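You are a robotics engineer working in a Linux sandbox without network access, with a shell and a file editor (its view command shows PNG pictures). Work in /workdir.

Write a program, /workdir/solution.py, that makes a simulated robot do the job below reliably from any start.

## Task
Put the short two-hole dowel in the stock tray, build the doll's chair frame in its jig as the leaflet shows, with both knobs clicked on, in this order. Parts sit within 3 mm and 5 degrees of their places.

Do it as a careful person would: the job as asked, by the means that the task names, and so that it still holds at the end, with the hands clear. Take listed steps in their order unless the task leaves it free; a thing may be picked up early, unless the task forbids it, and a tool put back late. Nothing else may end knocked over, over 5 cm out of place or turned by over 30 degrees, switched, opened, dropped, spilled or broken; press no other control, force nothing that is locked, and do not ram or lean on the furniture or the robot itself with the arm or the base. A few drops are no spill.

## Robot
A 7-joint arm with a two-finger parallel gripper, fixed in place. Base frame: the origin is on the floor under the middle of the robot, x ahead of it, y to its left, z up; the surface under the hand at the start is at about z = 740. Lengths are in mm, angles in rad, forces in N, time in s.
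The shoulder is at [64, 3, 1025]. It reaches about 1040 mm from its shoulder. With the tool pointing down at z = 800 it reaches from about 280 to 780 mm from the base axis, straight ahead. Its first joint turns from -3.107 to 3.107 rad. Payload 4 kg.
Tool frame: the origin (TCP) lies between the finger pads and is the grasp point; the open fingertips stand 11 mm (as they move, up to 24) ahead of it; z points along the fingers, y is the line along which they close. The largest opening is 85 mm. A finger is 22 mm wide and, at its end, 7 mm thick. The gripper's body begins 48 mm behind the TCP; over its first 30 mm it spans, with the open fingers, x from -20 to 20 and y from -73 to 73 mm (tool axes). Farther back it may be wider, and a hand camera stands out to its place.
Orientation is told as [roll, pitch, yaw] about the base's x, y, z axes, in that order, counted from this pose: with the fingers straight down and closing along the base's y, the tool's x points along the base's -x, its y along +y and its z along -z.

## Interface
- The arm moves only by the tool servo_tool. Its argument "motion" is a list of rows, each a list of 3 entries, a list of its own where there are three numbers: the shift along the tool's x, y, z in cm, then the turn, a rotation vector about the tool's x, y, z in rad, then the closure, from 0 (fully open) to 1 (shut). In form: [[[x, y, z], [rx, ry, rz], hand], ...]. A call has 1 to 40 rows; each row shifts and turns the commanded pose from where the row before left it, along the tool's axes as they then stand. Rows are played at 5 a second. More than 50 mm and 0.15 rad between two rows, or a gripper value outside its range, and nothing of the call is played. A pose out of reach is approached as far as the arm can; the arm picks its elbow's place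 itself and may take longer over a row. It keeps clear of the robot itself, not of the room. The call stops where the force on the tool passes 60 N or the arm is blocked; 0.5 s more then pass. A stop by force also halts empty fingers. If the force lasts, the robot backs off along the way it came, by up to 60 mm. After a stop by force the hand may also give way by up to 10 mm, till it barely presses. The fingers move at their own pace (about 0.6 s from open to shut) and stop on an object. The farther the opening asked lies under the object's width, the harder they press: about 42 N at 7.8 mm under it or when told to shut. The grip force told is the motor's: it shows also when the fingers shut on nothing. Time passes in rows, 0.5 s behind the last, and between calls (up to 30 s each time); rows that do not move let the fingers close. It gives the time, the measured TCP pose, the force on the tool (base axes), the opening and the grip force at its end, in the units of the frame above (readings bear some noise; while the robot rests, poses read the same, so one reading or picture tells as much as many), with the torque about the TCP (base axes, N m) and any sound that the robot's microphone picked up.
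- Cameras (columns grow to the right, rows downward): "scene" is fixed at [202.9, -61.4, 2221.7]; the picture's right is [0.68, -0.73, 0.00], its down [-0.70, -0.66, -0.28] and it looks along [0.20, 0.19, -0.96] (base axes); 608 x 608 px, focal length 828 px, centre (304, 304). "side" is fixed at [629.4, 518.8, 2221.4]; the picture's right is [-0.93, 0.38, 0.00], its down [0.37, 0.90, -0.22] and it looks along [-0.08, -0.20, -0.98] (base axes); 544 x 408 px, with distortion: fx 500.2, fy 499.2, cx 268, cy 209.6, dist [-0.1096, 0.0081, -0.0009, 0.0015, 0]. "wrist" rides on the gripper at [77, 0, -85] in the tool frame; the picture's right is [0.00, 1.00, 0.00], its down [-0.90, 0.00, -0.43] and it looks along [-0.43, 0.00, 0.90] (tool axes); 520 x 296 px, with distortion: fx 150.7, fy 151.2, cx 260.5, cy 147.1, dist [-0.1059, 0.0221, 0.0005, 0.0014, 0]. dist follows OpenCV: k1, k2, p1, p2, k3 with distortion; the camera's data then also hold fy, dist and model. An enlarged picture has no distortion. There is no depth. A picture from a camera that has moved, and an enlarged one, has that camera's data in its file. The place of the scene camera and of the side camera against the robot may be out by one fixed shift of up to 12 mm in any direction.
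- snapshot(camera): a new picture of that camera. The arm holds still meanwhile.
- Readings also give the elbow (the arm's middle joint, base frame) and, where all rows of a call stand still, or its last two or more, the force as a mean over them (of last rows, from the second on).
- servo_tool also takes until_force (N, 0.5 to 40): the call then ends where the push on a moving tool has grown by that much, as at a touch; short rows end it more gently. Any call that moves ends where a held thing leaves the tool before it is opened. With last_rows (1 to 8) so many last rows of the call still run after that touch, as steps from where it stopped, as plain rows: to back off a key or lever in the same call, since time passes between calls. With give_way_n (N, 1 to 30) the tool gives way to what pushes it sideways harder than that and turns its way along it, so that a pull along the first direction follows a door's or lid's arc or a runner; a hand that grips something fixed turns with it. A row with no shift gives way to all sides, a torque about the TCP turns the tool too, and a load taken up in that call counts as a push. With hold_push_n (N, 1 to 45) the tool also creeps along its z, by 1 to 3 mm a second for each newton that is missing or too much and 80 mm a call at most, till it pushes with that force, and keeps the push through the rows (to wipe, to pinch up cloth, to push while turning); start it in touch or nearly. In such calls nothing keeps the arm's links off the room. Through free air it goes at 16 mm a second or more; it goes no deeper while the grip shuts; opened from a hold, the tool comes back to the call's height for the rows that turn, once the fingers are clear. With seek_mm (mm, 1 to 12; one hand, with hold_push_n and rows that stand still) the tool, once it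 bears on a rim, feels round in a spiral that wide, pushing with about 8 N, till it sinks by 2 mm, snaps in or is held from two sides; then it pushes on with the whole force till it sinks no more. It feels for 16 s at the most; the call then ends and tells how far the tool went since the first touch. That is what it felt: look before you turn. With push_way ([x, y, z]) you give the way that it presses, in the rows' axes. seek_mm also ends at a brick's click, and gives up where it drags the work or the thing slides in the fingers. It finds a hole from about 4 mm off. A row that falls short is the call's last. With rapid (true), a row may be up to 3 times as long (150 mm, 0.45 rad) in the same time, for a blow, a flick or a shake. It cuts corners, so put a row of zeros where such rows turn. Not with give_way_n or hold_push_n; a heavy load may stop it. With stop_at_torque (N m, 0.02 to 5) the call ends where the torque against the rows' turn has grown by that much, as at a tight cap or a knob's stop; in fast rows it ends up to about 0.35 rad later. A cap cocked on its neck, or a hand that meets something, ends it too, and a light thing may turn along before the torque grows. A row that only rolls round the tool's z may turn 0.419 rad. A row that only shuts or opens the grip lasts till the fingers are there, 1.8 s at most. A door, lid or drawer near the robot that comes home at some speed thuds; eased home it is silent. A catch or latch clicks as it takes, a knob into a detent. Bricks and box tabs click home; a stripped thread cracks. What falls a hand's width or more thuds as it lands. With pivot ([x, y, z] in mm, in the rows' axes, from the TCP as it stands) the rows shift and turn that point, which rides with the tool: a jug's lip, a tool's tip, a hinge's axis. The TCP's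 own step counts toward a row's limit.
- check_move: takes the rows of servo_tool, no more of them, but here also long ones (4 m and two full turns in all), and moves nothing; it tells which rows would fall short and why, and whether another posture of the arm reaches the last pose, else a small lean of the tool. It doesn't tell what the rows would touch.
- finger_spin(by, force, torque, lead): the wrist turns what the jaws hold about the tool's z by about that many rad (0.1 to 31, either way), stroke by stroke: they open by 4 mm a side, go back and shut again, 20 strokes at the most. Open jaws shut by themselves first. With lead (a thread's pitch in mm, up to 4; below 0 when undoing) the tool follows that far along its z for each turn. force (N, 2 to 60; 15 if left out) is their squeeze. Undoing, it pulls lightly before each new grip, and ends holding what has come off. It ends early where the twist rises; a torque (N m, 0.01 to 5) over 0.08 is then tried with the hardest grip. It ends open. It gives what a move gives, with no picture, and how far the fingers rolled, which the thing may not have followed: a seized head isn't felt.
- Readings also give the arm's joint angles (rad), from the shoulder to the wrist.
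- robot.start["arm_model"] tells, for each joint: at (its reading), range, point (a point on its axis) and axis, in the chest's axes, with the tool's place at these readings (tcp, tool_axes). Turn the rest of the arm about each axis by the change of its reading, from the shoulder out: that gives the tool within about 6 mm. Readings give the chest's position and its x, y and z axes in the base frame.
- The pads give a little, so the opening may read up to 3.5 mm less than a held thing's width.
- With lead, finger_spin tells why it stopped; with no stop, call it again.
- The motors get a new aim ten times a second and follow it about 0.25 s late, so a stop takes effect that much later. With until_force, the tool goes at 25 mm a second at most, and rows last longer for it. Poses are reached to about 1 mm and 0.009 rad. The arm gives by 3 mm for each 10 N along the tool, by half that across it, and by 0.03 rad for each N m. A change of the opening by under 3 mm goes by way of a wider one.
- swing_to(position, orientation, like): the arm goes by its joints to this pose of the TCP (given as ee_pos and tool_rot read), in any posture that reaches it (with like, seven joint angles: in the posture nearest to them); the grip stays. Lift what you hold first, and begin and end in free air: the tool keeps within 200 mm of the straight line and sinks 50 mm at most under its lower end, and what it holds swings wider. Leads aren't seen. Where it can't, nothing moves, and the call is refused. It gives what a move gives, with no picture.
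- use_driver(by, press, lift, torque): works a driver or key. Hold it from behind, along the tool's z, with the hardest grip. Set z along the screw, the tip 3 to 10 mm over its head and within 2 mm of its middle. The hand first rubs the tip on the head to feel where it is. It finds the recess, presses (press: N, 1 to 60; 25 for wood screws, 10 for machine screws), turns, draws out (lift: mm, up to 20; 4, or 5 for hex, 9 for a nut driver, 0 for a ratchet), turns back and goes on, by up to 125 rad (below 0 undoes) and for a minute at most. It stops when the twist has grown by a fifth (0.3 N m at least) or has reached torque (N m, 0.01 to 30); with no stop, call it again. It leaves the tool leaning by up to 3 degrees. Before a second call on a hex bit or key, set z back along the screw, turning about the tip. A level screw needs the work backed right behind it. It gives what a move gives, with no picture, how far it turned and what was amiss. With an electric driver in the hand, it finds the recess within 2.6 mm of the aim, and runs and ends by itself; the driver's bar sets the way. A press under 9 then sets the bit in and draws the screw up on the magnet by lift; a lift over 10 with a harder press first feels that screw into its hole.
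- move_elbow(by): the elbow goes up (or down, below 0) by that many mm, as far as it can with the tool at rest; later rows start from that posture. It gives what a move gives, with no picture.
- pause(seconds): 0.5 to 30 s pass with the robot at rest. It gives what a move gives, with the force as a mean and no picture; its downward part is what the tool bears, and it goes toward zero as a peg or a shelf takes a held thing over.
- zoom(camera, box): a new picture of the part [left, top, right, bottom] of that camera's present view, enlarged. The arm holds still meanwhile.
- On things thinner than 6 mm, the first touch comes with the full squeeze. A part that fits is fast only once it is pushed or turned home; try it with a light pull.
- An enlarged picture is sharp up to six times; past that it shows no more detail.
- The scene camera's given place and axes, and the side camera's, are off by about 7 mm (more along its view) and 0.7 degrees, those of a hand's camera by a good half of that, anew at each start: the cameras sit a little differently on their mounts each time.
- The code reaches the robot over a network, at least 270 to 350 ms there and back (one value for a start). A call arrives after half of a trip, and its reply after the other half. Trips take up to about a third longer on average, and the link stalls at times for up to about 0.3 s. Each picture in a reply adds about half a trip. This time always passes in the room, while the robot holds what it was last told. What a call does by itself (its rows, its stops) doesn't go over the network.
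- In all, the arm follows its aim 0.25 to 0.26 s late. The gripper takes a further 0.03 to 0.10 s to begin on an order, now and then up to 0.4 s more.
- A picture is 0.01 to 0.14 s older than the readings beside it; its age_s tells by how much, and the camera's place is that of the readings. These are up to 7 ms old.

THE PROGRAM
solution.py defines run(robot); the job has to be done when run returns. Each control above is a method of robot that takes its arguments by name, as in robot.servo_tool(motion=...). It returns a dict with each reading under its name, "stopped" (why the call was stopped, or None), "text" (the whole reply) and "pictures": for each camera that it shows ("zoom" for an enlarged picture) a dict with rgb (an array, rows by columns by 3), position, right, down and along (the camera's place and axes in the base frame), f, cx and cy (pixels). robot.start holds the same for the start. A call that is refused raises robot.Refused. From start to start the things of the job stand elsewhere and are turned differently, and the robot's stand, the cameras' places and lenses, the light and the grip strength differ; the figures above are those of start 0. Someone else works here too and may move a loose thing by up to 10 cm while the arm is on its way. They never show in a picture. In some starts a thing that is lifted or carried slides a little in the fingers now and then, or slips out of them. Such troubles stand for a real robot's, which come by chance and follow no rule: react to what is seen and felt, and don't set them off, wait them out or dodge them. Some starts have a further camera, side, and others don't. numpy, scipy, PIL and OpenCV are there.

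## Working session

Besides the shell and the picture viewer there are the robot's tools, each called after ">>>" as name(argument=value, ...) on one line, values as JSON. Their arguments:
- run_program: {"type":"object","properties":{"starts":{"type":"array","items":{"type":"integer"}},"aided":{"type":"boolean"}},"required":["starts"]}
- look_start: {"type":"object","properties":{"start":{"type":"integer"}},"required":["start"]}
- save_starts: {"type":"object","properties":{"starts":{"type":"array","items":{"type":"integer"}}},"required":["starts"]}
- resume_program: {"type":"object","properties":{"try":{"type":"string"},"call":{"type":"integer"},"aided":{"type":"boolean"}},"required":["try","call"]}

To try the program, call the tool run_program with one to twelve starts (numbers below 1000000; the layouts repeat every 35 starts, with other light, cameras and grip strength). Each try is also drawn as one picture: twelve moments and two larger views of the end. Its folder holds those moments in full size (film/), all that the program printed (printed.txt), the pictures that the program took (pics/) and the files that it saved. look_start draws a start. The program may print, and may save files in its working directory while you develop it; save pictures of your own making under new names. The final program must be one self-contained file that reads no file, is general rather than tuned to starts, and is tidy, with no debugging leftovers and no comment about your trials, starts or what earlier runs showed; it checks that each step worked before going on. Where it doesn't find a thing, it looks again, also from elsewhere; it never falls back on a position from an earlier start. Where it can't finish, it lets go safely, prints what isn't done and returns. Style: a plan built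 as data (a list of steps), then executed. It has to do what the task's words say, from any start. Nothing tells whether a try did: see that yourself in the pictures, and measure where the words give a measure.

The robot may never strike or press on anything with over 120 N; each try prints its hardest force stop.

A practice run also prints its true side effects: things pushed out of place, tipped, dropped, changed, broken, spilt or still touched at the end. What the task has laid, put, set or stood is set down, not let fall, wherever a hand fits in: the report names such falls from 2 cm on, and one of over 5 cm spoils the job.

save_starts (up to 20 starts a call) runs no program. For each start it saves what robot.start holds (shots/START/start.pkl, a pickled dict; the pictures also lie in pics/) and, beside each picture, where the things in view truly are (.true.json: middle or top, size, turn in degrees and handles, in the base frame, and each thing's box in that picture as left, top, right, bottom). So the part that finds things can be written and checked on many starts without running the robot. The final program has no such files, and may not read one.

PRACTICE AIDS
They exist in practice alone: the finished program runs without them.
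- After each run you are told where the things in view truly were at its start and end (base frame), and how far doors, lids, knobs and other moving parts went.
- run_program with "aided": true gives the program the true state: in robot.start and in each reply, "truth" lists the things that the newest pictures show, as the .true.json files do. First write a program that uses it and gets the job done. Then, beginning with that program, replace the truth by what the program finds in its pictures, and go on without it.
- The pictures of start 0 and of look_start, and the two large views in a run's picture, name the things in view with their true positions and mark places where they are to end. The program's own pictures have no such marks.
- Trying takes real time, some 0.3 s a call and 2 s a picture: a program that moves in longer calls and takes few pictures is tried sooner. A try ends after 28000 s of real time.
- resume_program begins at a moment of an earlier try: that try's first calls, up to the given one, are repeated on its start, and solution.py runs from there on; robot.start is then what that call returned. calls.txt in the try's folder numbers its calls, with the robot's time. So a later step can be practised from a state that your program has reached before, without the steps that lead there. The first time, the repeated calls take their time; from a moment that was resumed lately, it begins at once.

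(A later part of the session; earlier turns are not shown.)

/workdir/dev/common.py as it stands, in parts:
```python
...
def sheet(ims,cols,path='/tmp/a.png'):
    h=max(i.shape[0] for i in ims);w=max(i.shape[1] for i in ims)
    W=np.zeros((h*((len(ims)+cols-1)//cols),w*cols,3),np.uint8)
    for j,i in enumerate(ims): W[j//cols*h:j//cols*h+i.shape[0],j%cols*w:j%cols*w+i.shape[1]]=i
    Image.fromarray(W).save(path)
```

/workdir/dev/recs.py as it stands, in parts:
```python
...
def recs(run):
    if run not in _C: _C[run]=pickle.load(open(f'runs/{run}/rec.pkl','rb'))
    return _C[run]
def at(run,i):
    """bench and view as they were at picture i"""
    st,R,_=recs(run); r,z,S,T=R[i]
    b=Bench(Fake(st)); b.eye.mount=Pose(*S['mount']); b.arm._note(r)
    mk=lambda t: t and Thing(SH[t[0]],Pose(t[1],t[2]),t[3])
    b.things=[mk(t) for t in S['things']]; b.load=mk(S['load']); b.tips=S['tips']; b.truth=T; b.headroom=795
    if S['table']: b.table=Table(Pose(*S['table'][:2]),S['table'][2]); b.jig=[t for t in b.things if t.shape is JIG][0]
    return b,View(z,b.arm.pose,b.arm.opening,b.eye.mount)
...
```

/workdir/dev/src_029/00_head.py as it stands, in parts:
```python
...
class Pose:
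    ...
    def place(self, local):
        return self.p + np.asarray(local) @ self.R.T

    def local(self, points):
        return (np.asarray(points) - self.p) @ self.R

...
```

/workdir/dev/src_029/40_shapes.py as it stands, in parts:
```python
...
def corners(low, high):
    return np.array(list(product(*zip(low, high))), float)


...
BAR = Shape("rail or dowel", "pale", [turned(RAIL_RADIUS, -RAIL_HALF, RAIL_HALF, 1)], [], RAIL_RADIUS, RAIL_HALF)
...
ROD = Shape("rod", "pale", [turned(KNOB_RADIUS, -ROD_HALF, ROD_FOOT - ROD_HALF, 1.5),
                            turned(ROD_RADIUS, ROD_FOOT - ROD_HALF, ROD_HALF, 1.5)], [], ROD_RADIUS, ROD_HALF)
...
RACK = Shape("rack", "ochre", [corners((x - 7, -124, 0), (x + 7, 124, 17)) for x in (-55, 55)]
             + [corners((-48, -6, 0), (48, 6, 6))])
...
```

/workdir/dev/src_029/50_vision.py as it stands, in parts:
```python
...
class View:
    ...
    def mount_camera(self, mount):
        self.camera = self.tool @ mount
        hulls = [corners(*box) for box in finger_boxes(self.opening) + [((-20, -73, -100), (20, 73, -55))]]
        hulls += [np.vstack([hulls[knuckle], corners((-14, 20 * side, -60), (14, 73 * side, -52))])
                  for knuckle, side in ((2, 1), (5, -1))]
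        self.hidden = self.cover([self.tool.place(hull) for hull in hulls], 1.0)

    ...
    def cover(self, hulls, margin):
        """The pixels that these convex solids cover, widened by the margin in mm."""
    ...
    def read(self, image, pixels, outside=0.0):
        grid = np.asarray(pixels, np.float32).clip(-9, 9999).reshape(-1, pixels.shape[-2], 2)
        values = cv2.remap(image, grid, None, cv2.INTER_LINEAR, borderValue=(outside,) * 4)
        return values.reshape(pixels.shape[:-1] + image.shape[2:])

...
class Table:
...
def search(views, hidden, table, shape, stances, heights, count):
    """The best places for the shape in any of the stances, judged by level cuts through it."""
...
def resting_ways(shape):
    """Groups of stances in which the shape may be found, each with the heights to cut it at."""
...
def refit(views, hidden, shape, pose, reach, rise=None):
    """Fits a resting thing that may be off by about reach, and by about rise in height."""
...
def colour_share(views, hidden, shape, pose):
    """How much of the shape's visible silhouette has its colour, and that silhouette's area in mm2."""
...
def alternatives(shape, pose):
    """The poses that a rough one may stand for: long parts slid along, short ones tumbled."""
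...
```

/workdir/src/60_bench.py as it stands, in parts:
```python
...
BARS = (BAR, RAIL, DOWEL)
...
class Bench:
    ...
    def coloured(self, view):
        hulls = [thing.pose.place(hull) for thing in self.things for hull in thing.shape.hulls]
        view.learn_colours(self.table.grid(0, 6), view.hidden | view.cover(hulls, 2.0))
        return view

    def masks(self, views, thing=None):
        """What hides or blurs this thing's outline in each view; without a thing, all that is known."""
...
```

>>> run_program(starts=[208,210,211,212,213,214,215,216,217,218,219,220])

```text
start 208: the program ran to its end; ended at 1038 s after 402 calls; force stops 0; side effects: none; picture: runs/029_start208/film.png
truly, at the start (base frame, mm): short two-hole dowel middle [545.0, -75.0, 765.0], turned -46.0 degrees; stock tray inside top [262.0, 262.0, 745.0], turned -45.0 degrees; knobbed rod middle [624.0, -2.0, 758.0], turned 44.0 degrees; four-hole rail middle [585.0, -36.0, 765.0], turned -46.0 degrees; frame bead middle [438.0, 117.0, 751.0], turned 24.0 degrees; frame bead middle [298.0, 498.0, 751.0], turned -179.0 degrees; corded sleeve middle [326.0, 385.0, 774.0], turned 52.0 degrees; knobbed rod middle [661.0, 33.0, 758.0], turned 44.0 degrees; four-hole rail middle [695.0, 71.0, 765.0], turned -46.0 degrees; frame bead middle [231.0, 507.0, 751.0], turned -139.0 degrees; frame bead middle [95.0, 428.0, 751.0], turned 112.0 degrees; corded sleeve middle [370.0, 464.0, 774.0], turned -120.0 degrees; end knob middle [249.0, 410.0, 752.0], turned -107.0 degrees; end knob middle [497.0, 454.0, 752.0], turned 45.0 degrees; stock tray middle [262.0, 262.0, 755.0], turned -45.0 degrees; long dowel rest middle [620.0, -2.0, 748.0], turned -46.0 degrees
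truly, at the end (base frame, mm): short two-hole dowel middle [261.0, 260.0, 758.0], turned -45.0 degrees; stock tray inside top [262.0, 262.0, 745.0], turned -45.0 degrees; knobbed rod middle [398.0, 380.0, 847.0], turned 107.0 degrees; four-hole rail middle [459.0, 318.0, 785.0], turned 135.0 degrees; frame bead middle [521.0, 256.0, 808.0], turned 23.0 degrees; frame bead middle [522.0, 255.0, 898.0], turned 140.0 degrees; corded sleeve middle [398.0, 380.0, 853.0], turned 62.0 degrees; knobbed rod middle [522.0, 256.0, 847.0], turned 112.0 degrees; four-hole rail middle [460.0, 318.0, 922.0], turned -45.0 degrees; frame bead middle [397.0, 381.0, 808.0], turned 171.0 degrees; frame bead middle [398.0, 381.0, 898.0], turned 53.0 degrees; corded sleeve middle [521.0, 255.0, 853.0], turned -140.0 degrees; end knob middle [397.0, 380.0, 948.0], turned -146.0 degrees; end knob middle [522.0, 256.0, 948.0], turned 6.0 degrees; stock tray middle [262.0, 262.0, 755.0], turned -45.0 degrees; long dowel rest middle [621.0, -1.0, 748.0], turned -46.0 degrees
t 1037.9 calls 402 pics 101

start 210: the program ran to its end; ended at 1285 s after 526 calls; force stops 0; side effects: none; picture: runs/029_start210/film.png
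truly, at the start (base frame, mm): short two-hole dowel middle [610.0, -92.0, 753.0], turned 136.0 degrees; stock tray inside top [266.0, 287.0, 745.0], turned -51.0 degrees; knobbed rod middle [786.0, 121.0, 758.0], turned 49.0 degrees; four-hole rail middle [751.0, 84.0, 765.0], turned -41.0 degrees; frame bead middle [256.0, 552.0, 751.0], turned 80.0 degrees; frame bead middle [224.0, 465.0, 751.0], turned 151.0 degrees; corded sleeve middle [545.0, 516.0, 774.0], turned 150.0 degrees; knobbed rod middle [820.0, 159.0, 758.0], turned 49.0 degrees; four-hole rail middle [898.0, 217.0, 753.0], turned -51.0 degrees; frame bead middle [400.0, 432.0, 751.0], turned -21.0 degrees; frame bead middle [371.0, 389.0, 751.0], turned -126.0 degrees; corded sleeve middle [305.0, 511.0, 774.0], turned -90.0 degrees; end knob middle [335.0, 453.0, 752.0], turned -171.0 degrees; end knob middle [349.0, 655.0, 752.0], turned 67.0 degrees
truly, at the end (base frame, mm): short two-hole dowel middle [265.0, 285.0, 758.0], turned 129.0 degrees; stock tray inside top [266.0, 287.0, 745.0], turned -51.0 degrees; knobbed rod middle [468.0, 380.0, 847.0], turned 70.0 degrees; four-hole rail middle [530.0, 319.0, 785.0], turned -45.0 degrees; frame bead middle [468.0, 381.0, 808.0], turned 154.0 degrees; frame bead middle [467.0, 380.0, 898.0], turned 91.0 degrees; corded sleeve middle [593.0, 257.0, 853.0], turned 110.0 degrees; knobbed rod middle [593.0, 256.0, 847.0], turned -22.0 degrees; four-hole rail middle [530.0, 318.0, 922.0], turned -45.0 degrees; frame bead middle [593.0, 257.0, 808.0], turned -21.0 degrees; frame bead middle [593.0, 256.0, 898.0], turned -136.0 degrees; corded sleeve middle [468.0, 380.0, 853.0], turned -110.0 degrees; end knob middle [468.0, 380.0, 948.0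], turned 169.0 degrees; end knob middle [593.0, 256.0, 948.0], turned -24.0 degrees; stock tray middle [266.0, 287.0, 755.0], turned -51.0 degrees; long dowel rest middle [782.0, 120.0, 748.0], turned -41.0 degrees
thread the first orange bead on: a swing was stopped: the held thing left the tool; the commanded pose is now the measured one
thread the first orange bead on: the orange bead was not in its place
thread the second orange bead on: the orange bead had to be moved first
thread the upper rail on by its inner holes: the rail had to be moved first
t 1284.1 calls 508 pics 127

start 211: the program ran to its end; ended at 1091 s after 429 calls; force stops 0; side effects: none; picture: runs/029_start211/film.png
truly, at the start (base frame, mm): short two-hole dowel middle [596.0, -39.0, 753.0], turned 105.0 degrees; stock tray inside top [399.0, 247.0, 745.0], turned -51.0 degrees; knobbed rod middle [756.0, -29.0, 758.0], turned 25.0 degrees; four-hole rail middle [709.0, -49.0, 765.0], turned -64.0 degrees; frame bead middle [429.0, 570.0, 751.0], turned -83.0 degrees; frame bead middle [110.0, 410.0, 751.0], turned 48.0 degrees; corded sleeve middle [417.0, 363.0, 774.0], turned 107.0 degrees; knobbed rod middle [802.0, -7.0, 758.0], turned 25.0 degrees; four-hole rail middle [846.0, 18.0, 765.0], turned -64.0 degrees; frame bead middle [455.0, 490.0, 751.0], turned 71.0 degrees; frame bead middle [593.0, 450.0, 751.0], turned 49.0 degrees; corded sleeve middle [735.0, 262.0, 774.0], turned 48.0 degrees; end knob middle [700.0, 304.0, 752.0], turned 130.0 degrees; end knob middle [295.0, 507.0, 752.0], turned 6.0 degrees; long dowel rest middle [752.0, -27.0, 748.0], turned -64.0 degrees; stock tray middle [399.0, 247.0, 755.0], turned -51.0 degrees
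truly, at the end (base frame, mm): short two-hole dowel middle [401.0, 247.0, 758.0], turned 129.0 degrees; stock tray inside top [399.0, 247.0, 745.0], turned -51.0 degrees; knobbed rod middle [503.0, 345.0, 847.0], turned 90.0 degrees; four-hole rail middle [565.0, 283.0, 785.0], turned -45.0 degrees; frame bead middle [503.0, 345.0, 808.0], turned -125.0 degrees; frame bead middle [628.0, 221.0, 898.0], turned -58.0 degrees; corded sleeve middle [503.0, 345.0, 853.0], turned 107.0 degrees; knobbed rod middle [627.0, 221.0, 847.0], turned 67.0 degrees; four-hole rail middle [566.0, 283.0, 922.0], turned -45.0 degrees; frame bead middle [627.0, 221.0, 808.0], turned 41.0 degrees; frame bead middle [504.0, 345.0, 898.0], turned -75.0 degrees; corded sleeve middle [627.0, 221.0, 853.0], turned 59.0 degrees; end knob middle [628.0, 221.0, 948.0], turned 109.0 degrees; end knob middle [503.0, 345.0, 948.0], turned -34.0 degrees; stock tray middle [399.0, 247.0, 755.0], turned -51.0 degrees; long dowel rest middle [753.0, -27.0, 748.0], turned -64.0 degrees
thread the first green bead on: a move was stopped: stopped in row 9: the held thing left the tool; the commanded pose is now the measured one
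t 1090.1 calls 429 pics 107

start 212: the program ran to its end; ended at 957 s after 404 calls; force stops 0; side effects: none; picture: runs/029_start212/film.png
truly, at the start (base frame, mm): short two-hole dowel middle [622.0, -15.0, 753.0], turned 130.0 degrees; stock tray inside top [403.0, 262.0, 745.0], turned -45.0 degrees; knobbed rod middle [771.0, 60.0, 758.0], turned 45.0 degrees; four-hole rail middle [733.0, 26.0, 765.0], turned -45.0 degrees; frame bead middle [570.0, 528.0, 751.0], turned -38.0 degrees; frame bead middle [637.0, 456.0, 751.0], turned -116.0 degrees; corded sleeve middle [465.0, 404.0, 774.0], turned -102.0 degrees; knobbed rod middle [807.0, 96.0, 758.0], turned 45.0 degrees; four-hole rail middle [891.0, 173.0, 753.0], turned -38.0 degrees; frame bead middle [292.0, 511.0, 751.0], turned 129.0 degrees; frame bead middle [431.0, 565.0, 751.0], turned 43.0 degrees; corded sleeve middle [333.0, 592.0, 774.0], turned 80.0 degrees; end knob middle [279.0, 658.0, 752.0], turned -175.0 degrees; end knob middle [536.0, 278.0, 752.0], turned 8.0 degrees; stock tray middle [403.0, 262.0, 755.0], turned -45.0 degrees; long dowel rest middle [767.0, 60.0, 748.0], turned -45.0 degrees
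truly, at the end (base frame, mm): short two-hole dowel middle [401.0, 260.0, 758.0], turned 135.0 degrees; stock tray inside top [403.0, 262.0, 745.0], turned -45.0 degrees; knobbed rod middle [539.0, 381.0, 847.0], turned 67.0 degrees; four-hole rail middle [601.0, 318.0, 785.0], turned -45.0 degrees; frame bead middle [663.0, 256.0, 808.0], turned -67.0 degrees; frame bead middle [539.0, 381.0, 898.0], turned -87.0 degrees; corded sleeve middle [539.0, 381.0, 853.0], turned -103.0 degrees; knobbed rod middle [663.0, 256.0, 847.0], turned 45.0 degrees; four-hole rail middle [600.0, 319.0, 922.0], turned -45.0 degrees; frame bead middle [539.0, 381.0, 808.0], turned 109.0 degrees; frame bead middle [663.0, 256.0, 898.0], turned -7.0 degrees; corded sleeve middle [662.0, 257.0, 853.0], turned 20.0 degrees; end knob middle [539.0, 381.0, 948.0], turned 165.0 degrees; end knob middle [663.0, 256.0, 948.0], turned -21.0 degrees; stock tray middle [403.0, 262.0, 755.0], turned -45.0 degrees; long dowel rest middle [767.0, 60.0, 748.0], turned -45.0 degrees
thread the upper rail on by its inner holes: seen from close by, the rail needs another grip
t 956.4 calls 404 pics 103

start 213: the program ran to its end; ended at 1050 s after 412 calls; force stops 0; side effects: none; picture: runs/029_start213/film.png
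truly, at the start (base frame, mm): short two-hole dowel middle [566.0, -1.0, 753.0], turned -88.0 degrees; stock tray inside top [332.0, 191.0, 745.0], turned -45.0 degrees; knobbed rod middle [726.0, 10.0, 758.0], turned 20.0 degrees; four-hole rail middle [677.0, -6.0, 765.0], turned -69.0 degrees; frame bead middle [493.0, 419.0, 751.0], turned 111.0 degrees; frame bead middle [175.0, 453.0, 751.0], turned -171.0 degrees; corded sleeve middle [431.0, 229.0, 774.0], turned 82.0 degrees; knobbed rod middle [774.0, 28.0, 758.0], turned 20.0 degrees; four-hole rail middle [820.0, 48.0, 765.0], turned -69.0 degrees; frame bead middle [257.0, 456.0, 751.0], turned 112.0 degrees; frame bead middle [399.0, 370.0, 751.0], turned -113.0 degrees; corded sleeve middle [622.0, 290.0, 774.0], turned -50.0 degrees; end knob middle [491.0, 141.0, 752.0], turned -126.0 degrees; end knob middle [252.0, 575.0, 752.0], turned -16.0 degrees; long dowel rest middle [723.0, 12.0, 748.0], turned -69.0 degrees
truly, at the end (base frame, mm): short two-hole dowel middle [331.0, 191.0, 758.0], turned -45.0 degrees; stock tray inside top [332.0, 191.0, 745.0], turned -45.0 degrees; knobbed rod middle [468.0, 310.0, 847.0], turned -45.0 degrees; four-hole rail middle [530.0, 248.0, 785.0], turned -45.0 degrees; frame bead middle [592.0, 185.0, 808.0], turned 81.0 degrees; frame bead middle [592.0, 185.0, 898.0], turned 87.0 degrees; corded sleeve middle [469.0, 310.0, 853.0], turned 72.0 degrees; knobbed rod middle [592.0, 185.0, 847.0], turned 84.0 degrees; four-hole rail middle [531.0, 247.0, 922.0], turned -45.0 degrees; frame bead middle [469.0, 310.0, 808.0], turned 102.0 degrees; frame bead middle [469.0, 310.0, 898.0], turned -113.0 degrees; corded sleeve middle [593.0, 185.0, 853.0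], turned -59.0 degrees; end knob middle [468.0, 310.0, 948.0], turned -135.0 degrees; end knob middle [592.0, 185.0, 948.0], turned -85.0 degrees; stock tray middle [332.0, 191.0, 755.0], turned -45.0 degrees; long dowel rest middle [723.0, 11.0, 748.0], turned -69.0 degrees
t 1049.7 calls 411 pics 104

start 214: the program ran to its end; ended at 1048 s after 407 calls; force stops 0; side effects: none; picture: runs/029_start214/film.png
truly, at the start (base frame, mm): short two-hole dowel middle [574.0, -21.0, 765.0], turned -34.0 degrees; stock tray inside top [309.0, 282.0, 745.0], turned -51.0 degrees; knobbed rod middle [636.0, 66.0, 758.0], turned 55.0 degrees; four-hole rail middle [605.0, 26.0, 765.0], turned -34.0 degrees; frame bead middle [381.0, 488.0, 751.0], turned 112.0 degrees; frame bead middle [399.0, 340.0, 751.0], turned -104.0 degrees; corded sleeve middle [133.0, 508.0, 774.0], turned -123.0 degrees; knobbed rod middle [665.0, 108.0, 758.0], turned 55.0 degrees; four-hole rail middle [698.0, 336.0, 753.0], turned -43.0 degrees; frame bead middle [497.0, 478.0, 751.0], turned 162.0 degrees; frame bead middle [413.0, 415.0, 751.0], turned 19.0 degrees; corded sleeve middle [349.0, 547.0, 774.0], turned 87.0 degrees; end knob middle [198.0, 476.0, 752.0], turned -40.0 degrees; end knob middle [310.0, 666.0, 752.0], turned 100.0 degrees; long dowel rest middle [633.0, 66.0, 748.0], turned -34.0 degrees; stock tray middle [309.0, 282.0, 755.0], turned -51.0 degrees
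truly, at the end (base frame, mm): short two-hole dowel middle [308.0, 282.0, 758.0], turned -51.0 degrees; stock tray inside top [309.0, 282.0, 745.0], turned -51.0 degrees; knobbed rod middle [468.0, 380.0, 847.0], turned 90.0 degrees; four-hole rail middle [531.0, 318.0, 785.0], turned 135.0 degrees; frame bead middle [593.0, 256.0, 808.0], turned 62.0 degrees; frame bead middle [593.0, 256.0, 898.0], turned -145.0 degrees; corded sleeve middle [593.0, 256.0, 853.0], turned 157.0 degrees; knobbed rod middle [593.0, 256.0, 847.0], turned 67.0 degrees; four-hole rail middle [530.0, 318.0, 922.0], turned -45.0 degrees; frame bead middle [469.0, 380.0, 808.0], turned 171.0 degrees; frame bead middle [469.0, 381.0, 898.0], turned 19.0 degrees; corded sleeve middle [468.0, 381.0, 853.0], turned 56.0 degrees; end knob middle [468.0, 380.0, 948.0], turned -99.0 degrees; end knob middle [593.0, 256.0, 948.0], turned 10.0 degrees; stock tray middle [309.0, 282.0, 755.0], turned -51.0 degrees; long dowel rest middle [633.0, 67.0, 748.0], turned -34.0 degrees
t 1047.3 calls 407 pics 103

start 215: the program ran to its end; ended at 1087 s after 450 calls; force stops 0; side effects: none; picture: runs/029_start215/film.png
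truly, at the start (base frame, mm): short two-hole dowel middle [534.0, 94.0, 765.0], turned -40.0 degrees; stock tray inside top [261.0, 332.0, 745.0], turned -45.0 degrees; knobbed rod middle [604.0, 174.0, 758.0], turned 50.0 degrees; four-hole rail middle [489.0, 20.0, 753.0], turned 140.0 degrees; frame bead middle [314.0, 511.0, 751.0], turned -150.0 degrees; frame bead middle [380.0, 343.0, 751.0], turned -68.0 degrees; corded sleeve middle [536.0, 408.0, 774.0], turned -53.0 degrees; knobbed rod middle [637.0, 213.0, 758.0], turned 50.0 degrees; four-hole rail middle [763.0, 271.0, 753.0], turned -43.0 degrees; frame bead middle [453.0, 486.0, 751.0], turned -93.0 degrees; frame bead middle [472.0, 295.0, 751.0], turned 74.0 degrees; corded sleeve middle [173.0, 608.0, 774.0], turned 136.0 degrees; end knob middle [313.0, 652.0, 752.0], turned 70.0 degrees; end knob middle [332.0, 398.0, 752.0], turned 132.0 degrees; stock tray middle [261.0, 332.0, 755.0], turned -45.0 degrees; chair frame leaflet middle [566.0, 625.0, 873.0], turned -52.0 degrees
truly, at the end (base frame, mm): short two-hole dowel middle [261.0, 332.0, 758.0], turned -45.0 degrees; stock tray inside top [262.0, 332.0, 745.0], turned -45.0 degrees; knobbed rod middle [397.0, 451.0, 847.0], turned 97.0 degrees; four-hole rail middle [460.0, 389.0, 922.0], turned 135.0 degrees; frame bead middle [522.0, 327.0, 808.0], turned -160.0 degrees; frame bead middle [521.0, 327.0, 898.0], turned -79.0 degrees; corded sleeve middle [398.0, 451.0, 853.0], turned -24.0 degrees; knobbed rod middle [522.0, 327.0, 847.0], turned 113.0 degrees; four-hole rail middle [460.0, 389.0, 785.0], turned -45.0 degrees; frame bead middle [397.0, 451.0, 808.0], turned -103.0 degrees; frame bead middle [398.0, 451.0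, 898.0], turned 94.0 degrees; corded sleeve middle [522.0, 326.0, 853.0], turned 85.0 degrees; end knob middle [522.0, 327.0, 948.0], turned 0.0 degrees; end knob middle [397.0, 451.0, 948.0], turned 141.0 degrees; stock tray middle [262.0, 332.0, 755.0], turned -45.0 degrees; long dowel rest middle [601.0, 174.0, 748.0], turned -40.0 degrees
thread the second orange bead on: the orange bead had to be moved first
t 1086.1 calls 437 pics 110

start 216: the program ran to its end; ended at 1248 s after 501 calls; force stops 0; side effects: none; picture: runs/029_start216/film.png
truly, at the start (base frame, mm): short two-hole dowel middle [562.0, 25.0, 765.0], turned -39.0 degrees; stock tray inside top [204.0, 361.0, 745.0], turned 129.0 degrees; knobbed rod middle [632.0, 107.0, 758.0], turned 51.0 degrees; four-hole rail middle [597.0, 69.0, 765.0], turned -39.0 degrees; frame bead middle [299.0, 458.0, 751.0], turned 108.0 degrees; frame bead middle [126.0, 577.0, 751.0], turned 155.0 degrees; corded sleeve middle [487.0, 292.0, 774.0], turned -158.0 degrees; knobbed rod middle [663.0, 147.0, 758.0], turned 51.0 degrees; four-hole rail middle [722.0, 268.0, 753.0], turned 134.0 degrees; frame bead middle [262.0, 631.0, 751.0], turned 52.0 degrees; frame bead middle [336.0, 506.0, 751.0], turned -78.0 degrees; corded sleeve middle [225.0, 593.0, 774.0], turned -106.0 degrees; end knob middle [189.0, 746.0, 752.0], turned -177.0 degrees; end knob middle [391.0, 309.0, 752.0], turned 32.0 degrees; long dowel rest middle [628.0, 107.0, 748.0], turned -39.0 degrees
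truly, at the end (base frame, mm): short two-hole dowel middle [203.0, 359.0, 758.0], turned -51.0 degrees; stock tray inside top [204.0, 361.0, 745.0], turned 129.0 degrees; knobbed rod middle [397.0, 452.0, 847.0], turned 96.0 degrees; four-hole rail middle [459.0, 389.0, 785.0], turned 135.0 degrees; frame bead middle [521.0, 327.0, 808.0], turned 112.0 degrees; frame bead middle [397.0, 451.0, 898.0], turned -117.0 degrees; corded sleeve middle [397.0, 452.0, 853.0], turned -149.0 degrees; knobbed rod middle [521.0, 327.0, 847.0], turned 112.0 degrees; four-hole rail middle [459.0, 389.0, 922.0], turned 135.0 degrees; frame bead middle [397.0, 452.0, 808.0], turned 2.0 degrees; frame bead middle [522.0, 327.0, 898.0], turned -78.0 degrees; corded sleeve middle [522.0, 326.0, 853.0], turned -156.0 degrees; end knob middle [397.0, 452.0, 948.0], turned 93.0 degrees; end knob middle [521.0, 327.0, 948.0], turned 52.0 degrees; stock tray middle [204.0, 361.0, 755.0], turned 129.0 degrees; chair frame leaflet middle [710.0, 547.0, 873.0], turned -45.0 degrees
thread the second green bead on: a swing was stopped: the held thing left the tool; the commanded pose is now the measured one
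thread the second green bead on: the green bead was not in its place
thread the upper rail on by its inner holes: the rail did not come between the fingers
thread the upper rail on by its inner holes: there is no clear way to go
thread the upper rail on by its inner holes: there is no clear way to go
t 1247.6 calls 490 pics 121

start 217: the program ran to its end; ended at 952 s after 403 calls; force stops 0; side effects: none; picture: runs/029_start217/film.png
truly, at the start (base frame, mm): short two-hole dowel middle [559.0, 44.0, 765.0], turned -40.0 degrees; stock tray inside top [254.0, 378.0, 745.0], turned 137.0 degrees; knobbed rod middle [630.0, 124.0, 758.0], turned 50.0 degrees; four-hole rail middle [796.0, 286.0, 753.0], turned 127.0 degrees; frame bead middle [480.0, 692.0, 751.0], turned -135.0 degrees; frame bead middle [391.0, 570.0, 751.0], turned -64.0 degrees; corded sleeve middle [357.0, 396.0, 774.0], turned 93.0 degrees; knobbed rod middle [663.0, 163.0, 758.0], turned 50.0 degrees; four-hole rail middle [694.0, 204.0, 765.0], turned -40.0 degrees; frame bead middle [325.0, 626.0, 751.0], turned -99.0 degrees; frame bead middle [442.0, 650.0, 751.0], turned 56.0 degrees; corded sleeve middle [257.0, 552.0, 774.0], turned 65.0 degrees; end knob middle [429.0, 387.0, 752.0], turned -24.0 degrees; end knob middle [561.0, 503.0, 752.0], turned -146.0 degrees; stock tray middle [254.0, 378.0, 755.0], turned 137.0 degrees
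truly, at the end (base frame, mm): short two-hole dowel middle [254.0, 378.0, 758.0], turned -43.0 degrees; stock tray inside top [254.0, 378.0, 745.0], turned 137.0 degrees; knobbed rod middle [433.0, 487.0, 847.0], turned 99.0 degrees; four-hole rail middle [495.0, 425.0, 922.0], turned 135.0 degrees; frame bead middle [433.0, 487.0, 808.0], turned 155.0 degrees; frame bead middle [433.0, 487.0, 898.0], turned -64.0 degrees; corded sleeve middle [433.0, 487.0, 853.0], turned 63.0 degrees; knobbed rod middle [557.0, 362.0, 847.0], turned 92.0 degrees; four-hole rail middle [495.0, 424.0, 785.0], turned -45.0 degrees; frame bead middle [557.0, 362.0, 808.0], turned -139.0 degrees; frame bead middle [557.0, 362.0, 898.0], turned 6.0 degrees; corded sleeve middle [557.0, 362.0, 853.0], turned 16.0 degrees; end knob middle [433.0, 487.0, 948.0], turned -3.0 degrees; end knob middle [557.0, 362.0, 948.0], turned -176.0 degrees; stock tray middle [254.0, 378.0, 755.0], turned 137.0 degrees; chair frame leaflet middle [727.0, 582.0, 873.0], turned -46.0 degrees
t 951.4 calls 403 pics 103

start 218: the program ran to its end; ended at 1336 s after 500 calls; force stops 0; side effects: none; picture: runs/029_start218/film.png
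truly, at the start (base frame, mm): short two-hole dowel middle [-9.0, -556.0, 753.0], turned -134.0 degrees; stock tray inside top [332.0, -262.0, 745.0], turned -135.0 degrees; knobbed rod middle [150.0, -672.0, 758.0], turned -56.0 degrees; four-hole rail middle [123.0, -628.0, 765.0], turned -145.0 degrees; frame bead middle [444.0, -335.0, 751.0], turned 30.0 degrees; frame bead middle [595.0, -278.0, 751.0], turned -114.0 degrees; corded sleeve middle [364.0, -336.0, 774.0], turned -36.0 degrees; knobbed rod middle [179.0, -713.0, 758.0], turned -56.0 degrees; four-hole rail middle [180.0, -829.0, 753.0], turned 11.0 degrees; frame bead middle [602.0, -354.0, 751.0], turned -115.0 degrees; frame bead middle [505.0, -458.0, 751.0], turned 64.0 degrees; corded sleeve middle [472.0, -75.0, 774.0], turned 124.0 degrees; end knob middle [533.0, -185.0, 752.0], turned -92.0 degrees; end knob middle [710.0, -219.0, 752.0], turned 55.0 degrees; stock tray middle [332.0, -262.0, 755.0], turned -135.0 degrees
truly, at the end (base frame, mm): short two-hole dowel middle [331.0, -262.0, 758.0], turned -135.0 degrees; stock tray inside top [332.0, -262.0, 745.0], turned -135.0 degrees; knobbed rod middle [451.0, -397.0, 847.0], turned 0.0 degrees; four-hole rail middle [389.0, -460.0, 785.0], turned -135.0 degrees; frame bead middle [451.0, -397.0, 808.0], turned 131.0 degrees; frame bead middle [326.0, -522.0, 898.0], turned -174.0 degrees; corded sleeve middle [450.0, -397.0, 853.0], turned -56.0 degrees; knobbed rod middle [326.0, -521.0, 847.0], turned 0.0 degrees; four-hole rail middle [388.0, -459.0, 922.0], turned -135.0 degrees; frame bead middle [326.0, -522.0, 808.0], turned -155.0 degrees; frame bead middle [451.0, -397.0, 898.0], turned 65.0 degrees; corded sleeve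 middle [326.0, -521.0, 853.0], turned 35.0 degrees; end knob middle [451.0, -397.0, 948.0], turned -152.0 degrees; end knob middle [326.0, -521.0, 948.0], turned -16.0 degrees; stock tray middle [332.0, -262.0, 755.0], turned -135.0 degrees; long dowel rest middle [150.0, -668.0, 748.0], turned -145.0 degrees
put the two-hole dowel in the stock tray: the dowel did not come between the fingers
thread the second orange bead on: the orange bead had to be moved first
thread the upper rail on by its inner holes: seen from close by, the rail needs another grip
thread the upper rail on by its inner holes: the rail had to be moved first
click the first knob on: the knob was not where it had been
t 1334.9 calls 497 pics 126

start 219: the program ran to its end; ended at 442 s after 216 calls; force stops 0; side effects: none; picture: runs/029_start219/film.png
truly, at the start (base frame, mm): short two-hole dowel middle [554.0, -8.0, 753.0], turned -47.0 degrees; stock tray inside top [350.0, 320.0, 745.0], turned 129.0 degrees; knobbed rod middle [700.0, 131.0, 758.0], turned 45.0 degrees; four-hole rail middle [662.0, 96.0, 765.0], turned -45.0 degrees; frame bead middle [204.0, 452.0, 751.0], turned -52.0 degrees; frame bead middle [437.0, 629.0, 751.0], turned 126.0 degrees; corded sleeve middle [592.0, 394.0, 774.0], turned -120.0 degrees; knobbed rod middle [736.0, 167.0, 758.0], turned 45.0 degrees; four-hole rail middle [770.0, 205.0, 765.0], turned -45.0 degrees; frame bead middle [196.0, 635.0, 751.0], turned -146.0 degrees; frame bead middle [514.0, 605.0, 751.0], turned -167.0 degrees; corded sleeve middle [534.0, 469.0, 774.0], turned 153.0 degrees; end knob middle [259.0, 538.0, 752.0], turned -43.0 degrees; end knob middle [553.0, 571.0, 752.0], turned -44.0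 degrees; long dowel rest middle [696.0, 131.0, 748.0], turned -45.0 degrees
truly, at the end (base frame, mm): short two-hole dowel middle [554.0, -8.0, 753.0], turned -47.0 degrees; stock tray inside top [350.0, 320.0, 745.0], turned 129.0 degrees; knobbed rod middle [700.0, 131.0, 758.0], turned 45.0 degrees; four-hole rail middle [662.0, 96.0, 765.0], turned -45.0 degrees; frame bead middle [204.0, 452.0, 751.0], turned -52.0 degrees; frame bead middle [437.0, 629.0, 751.0], turned 126.0 degrees; corded sleeve middle [592.0, 394.0, 774.0], turned -120.0 degrees; knobbed rod middle [736.0, 167.0, 758.0], turned 45.0 degrees; four-hole rail middle [770.0, 205.0, 765.0], turned -45.0 degrees; frame bead middle [196.0, 635.0, 751.0], turned -146.0 degrees; frame bead middle [514.0, 605.0, 751.0], turned -167.0 degrees; corded sleeve middle [534.0, 469.0, 774.0], turned 153.0 degrees; end knob middle [259.0, 538.0, 752.0], turned -43.0 degrees; end knob middle [553.0, 571.0, 752.0], turned -44.0 degrees; long dowel rest middle [696.0, 131.0, 748.0], turned -45.0 degrees
put the two-hole dowel in the stock tray: no dowel was found
put the two-hole dowel in the stock tray: no dowel was found
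put the two-hole dowel in the stock tray: no dowel was found
put the two-hole dowel in the stock tray: no dowel was found
put the two-hole dowel in the stock tray: no dowel was found
put the two-hole dowel in the stock tray: no dowel was found
put the two-hole dowel in the stock tray: no dowel was found
put the two-hole dowel in the stock tray: no dowel was found
put the two-hole dowel in the stock tray: no dowel was found
put the two-hole dowel in the stock tray: no dowel was found
Stopped: all attempts to put the two-hole dowel in the stock tray failed. Not done: put the two-hole dowel in the stock tray; stand the first rod in the jig; stand the second rod in the jig; thread the lower rail on by its inner holes; thread the first orange bead on; thread the second orange bead on; thread the first sleeve on; thread the second sleeve on; thread the first green bead on; thread the second green bead on; thread the upper rail on by its inner holes; click the first knob on; click the second knob on.
t 441.5 calls 216 pics 71

start 220: the program ran to its end; ended at 975 s after 398 calls; force stops 0; side effects: none; picture: runs/029_start220/film.png
truly, at the start (base frame, mm): short two-hole dowel middle [620.0, -53.0, 753.0], turned -51.0 degrees; stock tray inside top [403.0, 262.0, 745.0], turned -45.0 degrees; knobbed rod middle [755.0, 12.0, 758.0], turned 44.0 degrees; four-hole rail middle [716.0, -22.0, 765.0], turned -46.0 degrees; frame bead middle [439.0, 555.0, 751.0], turned 147.0 degrees; frame bead middle [550.0, 261.0, 751.0], turned 29.0 degrees; corded sleeve middle [365.0, 471.0, 774.0], turned -18.0 degrees; knobbed rod middle [791.0, 47.0, 758.0], turned 44.0 degrees; four-hole rail middle [826.0, 85.0, 765.0], turned -46.0 degrees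; frame bead middle [617.0, 468.0, 751.0], turned 64.0 degrees; frame bead middle [500.0, 531.0, 751.0], turned 115.0 degrees; corded sleeve middle [259.0, 436.0, 774.0], turned -125.0 degrees; end knob middle [298.0, 513.0, 752.0], turned 152.0 degrees; end knob middle [367.0, 594.0, 752.0], turned -138.0 degrees; stock tray middle [403.0, 262.0, 755.0], turned -45.0 degrees
truly, at the end (base frame, mm): short two-hole dowel middle [402.0, 259.0, 758.0], turned -45.0 degrees; stock tray inside top [403.0, 262.0, 745.0], turned -45.0 degrees; knobbed rod middle [539.0, 381.0, 847.0], turned 67.0 degrees; four-hole rail middle [601.0, 319.0, 922.0], turned -45.0 degrees; frame bead middle [539.0, 380.0, 808.0], turned 118.0 degrees; frame bead middle [539.0, 381.0, 898.0], turned 28.0 degrees; corded sleeve middle [663.0, 255.0, 853.0], turned -78.0 degrees; knobbed rod middle [663.0, 256.0, 847.0], turned 39.0 degrees; four-hole rail middle [601.0, 318.0, 785.0], turned -45.0 degrees; frame bead middle [664.0, 256.0, 808.0], turned 53.0 degrees; frame bead middle [664.0, 256.0, 898.0], turned 75.0 degrees; corded sleeve middle [539.0, 381.0, 853.0], turned -174.0 degrees; end knob middle [539.0, 381.0, 948.0], turned 112.0 degrees; end knob middle [663.0, 256.0, 948.0], turned 141.0 degrees; stock tray middle [403.0, 262.0, 755.0], turned -45.0 degrees; long dowel rest middle [751.0, 11.0, 748.0], turned -46.0 degrees
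t 974.4 calls 397 pics 101
```

```bash
cd /workdir; grep -v "swing_to\|servo_tool\|travel" runs/029_start219/log.txt | head -50 | cut -c1-150; cat > /tmp/t6.py <<'E'
exec(open('/workdir/dev/recs.py').read())
run='029_start219'; st,R,S=recs(run)
for i in (11,15,20,len(R)-1):
    b,v=at(run,i); print(i,[(t.shape.name,t.pose.p.round().tolist()) for t in b.things if t.shape in BARS+(ROD,RACK)], b.table.half, b.table.pose.p)
E
python /tmp/t6.py; python dev/recs.py 029_start219 9 10 11 12 13 14
```

```text
   0.0 #0    > survey 
  10.3 #4      . zoom rec 0
  14.8 #7      . zoom rec 1
  24.8 #10     . zoom rec 2
  35.8 #14     . zoom rec 3
  52.8 #18     . zoom rec 4
  62.5 #21     . zoom rec 5
  67.0 #24     . zoom rec 6
  71.6 #27     . zoom rec 7
  75.6 #30     . zoom rec 8
  80.2 #33     . zoom rec 9
  85.8 #36     . zoom rec 10
  85.8 #36     > take_stock  [11] 
  85.8 #36     < take_stock  cpu 75
  85.8 #36   < survey  cpu 85
  85.8 #36   > carry_out  put the two-hole dowel in the stock tray
  85.8 #36     > attempt  put the two-hole dowel in the stock tray
  85.8 #36       > fetch  put the two-hole dowel in the stock tray
  85.8 #36         > search_for  rail or dowel
 121.2 #39           . zoom rec 11
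 125.8 #42           . zoom rec 12
 130.7 #45           . zoom rec 13
 135.0 #48           . zoom rec 14
 139.6 #51           . zoom rec 15
 145.5 #54           . zoom rec 16
 145.5 #54           > take_stock  [6] 
 145.5 #54         < search_for  cpu 5
 145.5 #54         > find_again  []
 145.5 #54       ! fetch no dowel was found
 145.5 #54     ! attempt no dowel was found
 145.5 #54     > attempt  put the two-hole dowel in the stock tray
 145.5 #54       > fetch  put the two-hole dowel in the stock tray
 145.5 #54         > search_for  rail or dowel
 154.3 #57           . zoom rec 17
 158.9 #60           . zoom rec 18
 163.6 #63           . zoom rec 19
 167.8 #66           . zoom rec 20
 172.6 #69           . zoom rec 21
 178.4 #72           . zoom rec 22
 178.4 #72           > take_stock  [6] 
 178.4 #72         < search_for  cpu 6
 178.4 #72         > find_again  []
 178.4 #72       ! fetch no dowel was found
 178.4 #72     ! attempt no dowel was found
 178.4 #72     > attempt  put the two-hole dowel in the stock tray
 178.4 #72       > fetch  put the two-hole dowel in the stock tray
 178.4 #72         > search_for  rail or dowel
 187.1 #75           . zoom rec 23
 191.8 #78           . zoom rec 24
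 196.8 #81           . zoom rec 25
11 [('rail', [770.0, 204.0, 764.0]), ('rail', [662.0, 96.0, 764.0]), ('rod', [736.0, 165.0, 758.0]), ('rod', [701.0, 129.0, 758.0]), ('rack', [697.0, 131.0, 740.0])] [537.5 352.5] [595.13 457.58 739.59]
15 [('rail', [770.0, 204.0, 764.0]), ('rail', [662.0, 96.0, 764.0]), ('rod', [736.0, 165.0, 758.0]), ('rod', [701.0, 129.0, 758.0]), ('rack', [697.0, 131.0, 740.0])] [537.5 352.5] [595.13 457.58 739.59]
20 [('rail', [770.0, 204.0, 764.0]), ('rail', [662.0, 96.0, 764.0]), ('rod', [736.0, 165.0, 758.0]), ('rod', [701.0, 129.0, 758.0]), ('rack', [697.0, 131.0, 740.0])] [537.5 352.5] [595.13 457.58 739.59]
70 [('rail', [770.0, 204.0, 764.0]), ('rail', [662.0, 96.0, 764.0]), ('rod', [736.0, 165.0, 758.0]), ('rod', [701.0, 129.0, 758.0]), ('rack', [697.0, 131.0, 740.0])] [537.5 352.5] [595.13 457.58 739.59]
```

View /tmp/a.png

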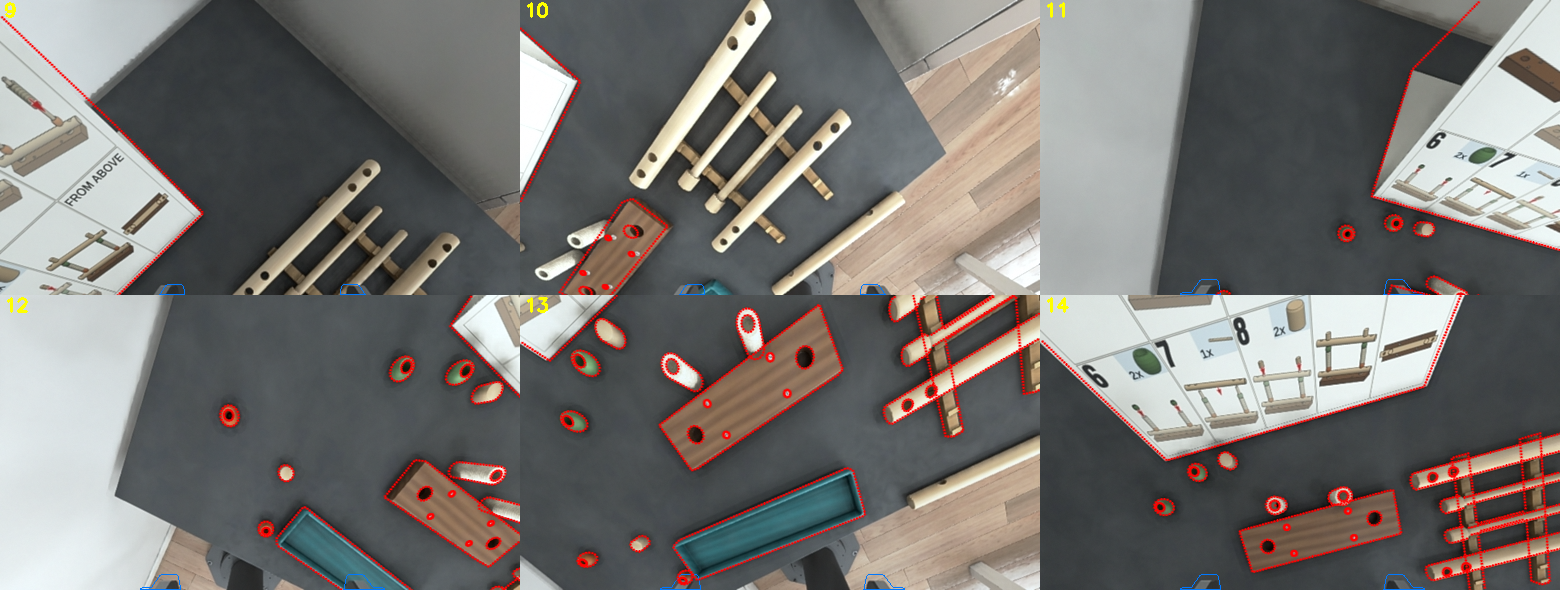

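```bash
cd /workdir && diff <(sed -n '/^def locate/,$p' dev/src_026/50_vision.py) <(sed -n '/^def locate/,$p' src/50_vision.py); cat dev/stock.py; cat > /tmp/t7.py <<'E'
exec(open('/workdir/dev/recs.py').read())
run='029_start219'; b,_=at(run,11); true=np.array([554,-8,753.])
print('local',b.table.pose.local(true),b.table.half)
for ids in (range(11),range(11,17)):
    V=[b.coloured(at(run,i)[1]) for i in ids]
    for v in V: v.mount_camera(b.eye.mount)
    H=b.masks(V); table=b.table; x,y=table.half
    for name,top in (('now',table.pose.place(corners((14-x,-y,0),(x-14,y-14,0)))),('raised',table.pose.place(corners((14-x,-y,0),(x-14,y-14,25)))),('wide',table.pose.place(corners((14-x,-y-40,0),(x-14,y-14,0))))):
        E=[m|(1-v.cover([top],0)) for v,m in zip(V,H)]
        for st,hs in resting_ways(BAR)[:1]:
            for s,p in search(V,E,Table(table.pose,table.half+20),BAR,st,hs,4):
                f=max([refit(V,H,BAR,refit(V,H,BAR,q,9).pose,4) for q in alternatives(BAR,p)],key=lambda o:o.count*(o.support-.6))
                print(ids,name,'%.2f'%s,table.pose.local(p.p).round(),'sup %.2f n%d'%(f.support,f.count),(f.pose.p-true).round(),'col %.2f'%colour_share(V,H,BAR,f.pose)[0])
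v=V[-1]; sheet([np.uint8(255*np.dstack([v.colours['pale']]*3)),v.rgb,np.uint8(255*np.dstack([V[2].colours['pale']]*3)),V[2].rgb],2)
E
python /tmp/t7.py
```

```text
3c3,4
<     top = table.grid(0, 10).reshape(-1, 3)
---
>     x, y = table.half
>     top = table.pose.place(corners((14 - x, -y, 0), (x - 14, y - 14, 0)))  # clear of the walls
4a6
>     area = Table(area.pose, area.half + 20)
7c9
<         for score, rough in search(views, elsewhere, area, shape, stances, heights, 3 if shape.radius else 1):
---
>         for score, rough in search(views, elsewhere, area, shape, stances, heights, 4 if shape.radius else 1):
"""re-run take_stock on recorded surveys"""
exec(open('/workdir/dev/recs.py').read())
for run in sys.argv[1:]:
    R=recs(run)[1]; n=next(i for i,r in enumerate(R) if len(r[2]['things'])>2); b,_=at(run,n)
    T={(t['name'],tuple(t['centre'])):t for r in R[:n] for t in r[3] or [] if 'centre' in t}; T=list(T.values())
    b.things=[t for t in b.things if t.shape in (JIG,LEAFLET)]; V=[at(run,i)[1] for i in range(n)]
    for v in V: v.mount_camera(b.eye.mount); b.coloured(v)
    t0=time.time(); b.take_stock(V,b.table)
    E=[(t.shape.name,err(T,t.shape,t.pose.p)) for t in b.things if t.shape.radius]
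    print(run,'%.0fs'%(time.time()-t0),'missing',[s.name for s in b.missing()],[t.shape.name for t in b.things if t.shape in BARS],[(a,e) for a,e in E if e is None or length(e)>3],flush=True); _C.clear()
local [ 300.58 -357.92   13.41] [537.5 352.5]
range(0, 11) now 0.20 [304. -54.  12.] sup 0.00 n0 [225. 204.  -1.] col 0.10
range(0, 11) now 0.19 [ 310. -210.   12.] sup 0.00 n10 [111.  98.  -1.] col 0.14
range(0, 11) now 0.17 [ 304. -358.   12.] sup 0.98 n294 [-0. -1. -0.] col 0.91
range(0, 11) raised 0.62 [324. 338.  12.] sup 0.54 n96 [519. 467.  -1.] col 0.86
range(0, 11) raised 0.62 [348. 338.  12.] sup 0.54 n96 [519. 467.  -1.] col 0.86
range(0, 11) raised 0.62 [352. 338.  12.] sup 0.55 n95 [529. 456.  -1.] col 0.84
range(0, 11) raised 0.51 [-528.   51.   12.] sup 0.46 n276 [-292.  890.   -5.] col 0.91
range(0, 11) wide 0.69 [ 304. -360.   12.] sup 0.99 n294 [-1. -0. -0.] col 0.91
range(0, 11) wide 0.37 [-414. -370.   12.] sup 0.40 n174 [-505.  488.   -1.] col 0.83
range(0, 11) wide 0.21 [-264. -370.   12.] sup 0.52 n161 [-416.  398.   -1.] col 0.64
range(0, 11) wide 0.20 [304. -54.  12.] sup 0.00 n0 [225. 204.  -1.] col 0.10
range(11, 17) now 0.20 [310. -55.  12.] sup 0.00 n0 [221. 208.  -1.] col 0.00
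range(11, 17) now 0.19 [ 304. -210.   12.] sup 0.00 n0 [106. 102.  -1.] col 0.00
range(11, 17) now 0.19 [ 310. -210.   12.] sup 0.00 n0 [111.  98.  -1.] col 0.00
range(11, 17) raised 0.66 [334. 339.  12.] sup 0.54 n99 [526. 461.  -1.] col 0.85
range(11, 17) raised 0.43 [ 301. -358.   12.] sup 1.00 n206 [-1. -0. -1.] col 0.89
range(11, 17) raised 0.24 [-536.  -51.   12.] sup 0.50 n207 [-366.  817.   -5.] col 0.79
range(11, 17) raised 0.22 [-534. -217.   12.] sup 0.50 n211 [-491.  691.   -5.] col 0.80
range(11, 17) wide 0.68 [ 307. -360.   12.] sup 1.00 n205 [-1. -0. -0.] col 0.89
range(11, 17) wide 0.66 [ 376. -364.   12.] sup 0.78 n194 [ 42. -46.   1.] col 0.89
range(11, 17) wide 0.34 [-467. -366.   12.] sup 0.32 n128 [-543.  526.   -0.] col 0.88
range(11, 17) wide 0.33 [-410. -370.   12.] sup 0.39 n119 [-503.  486.   -1.] col 0.70
```

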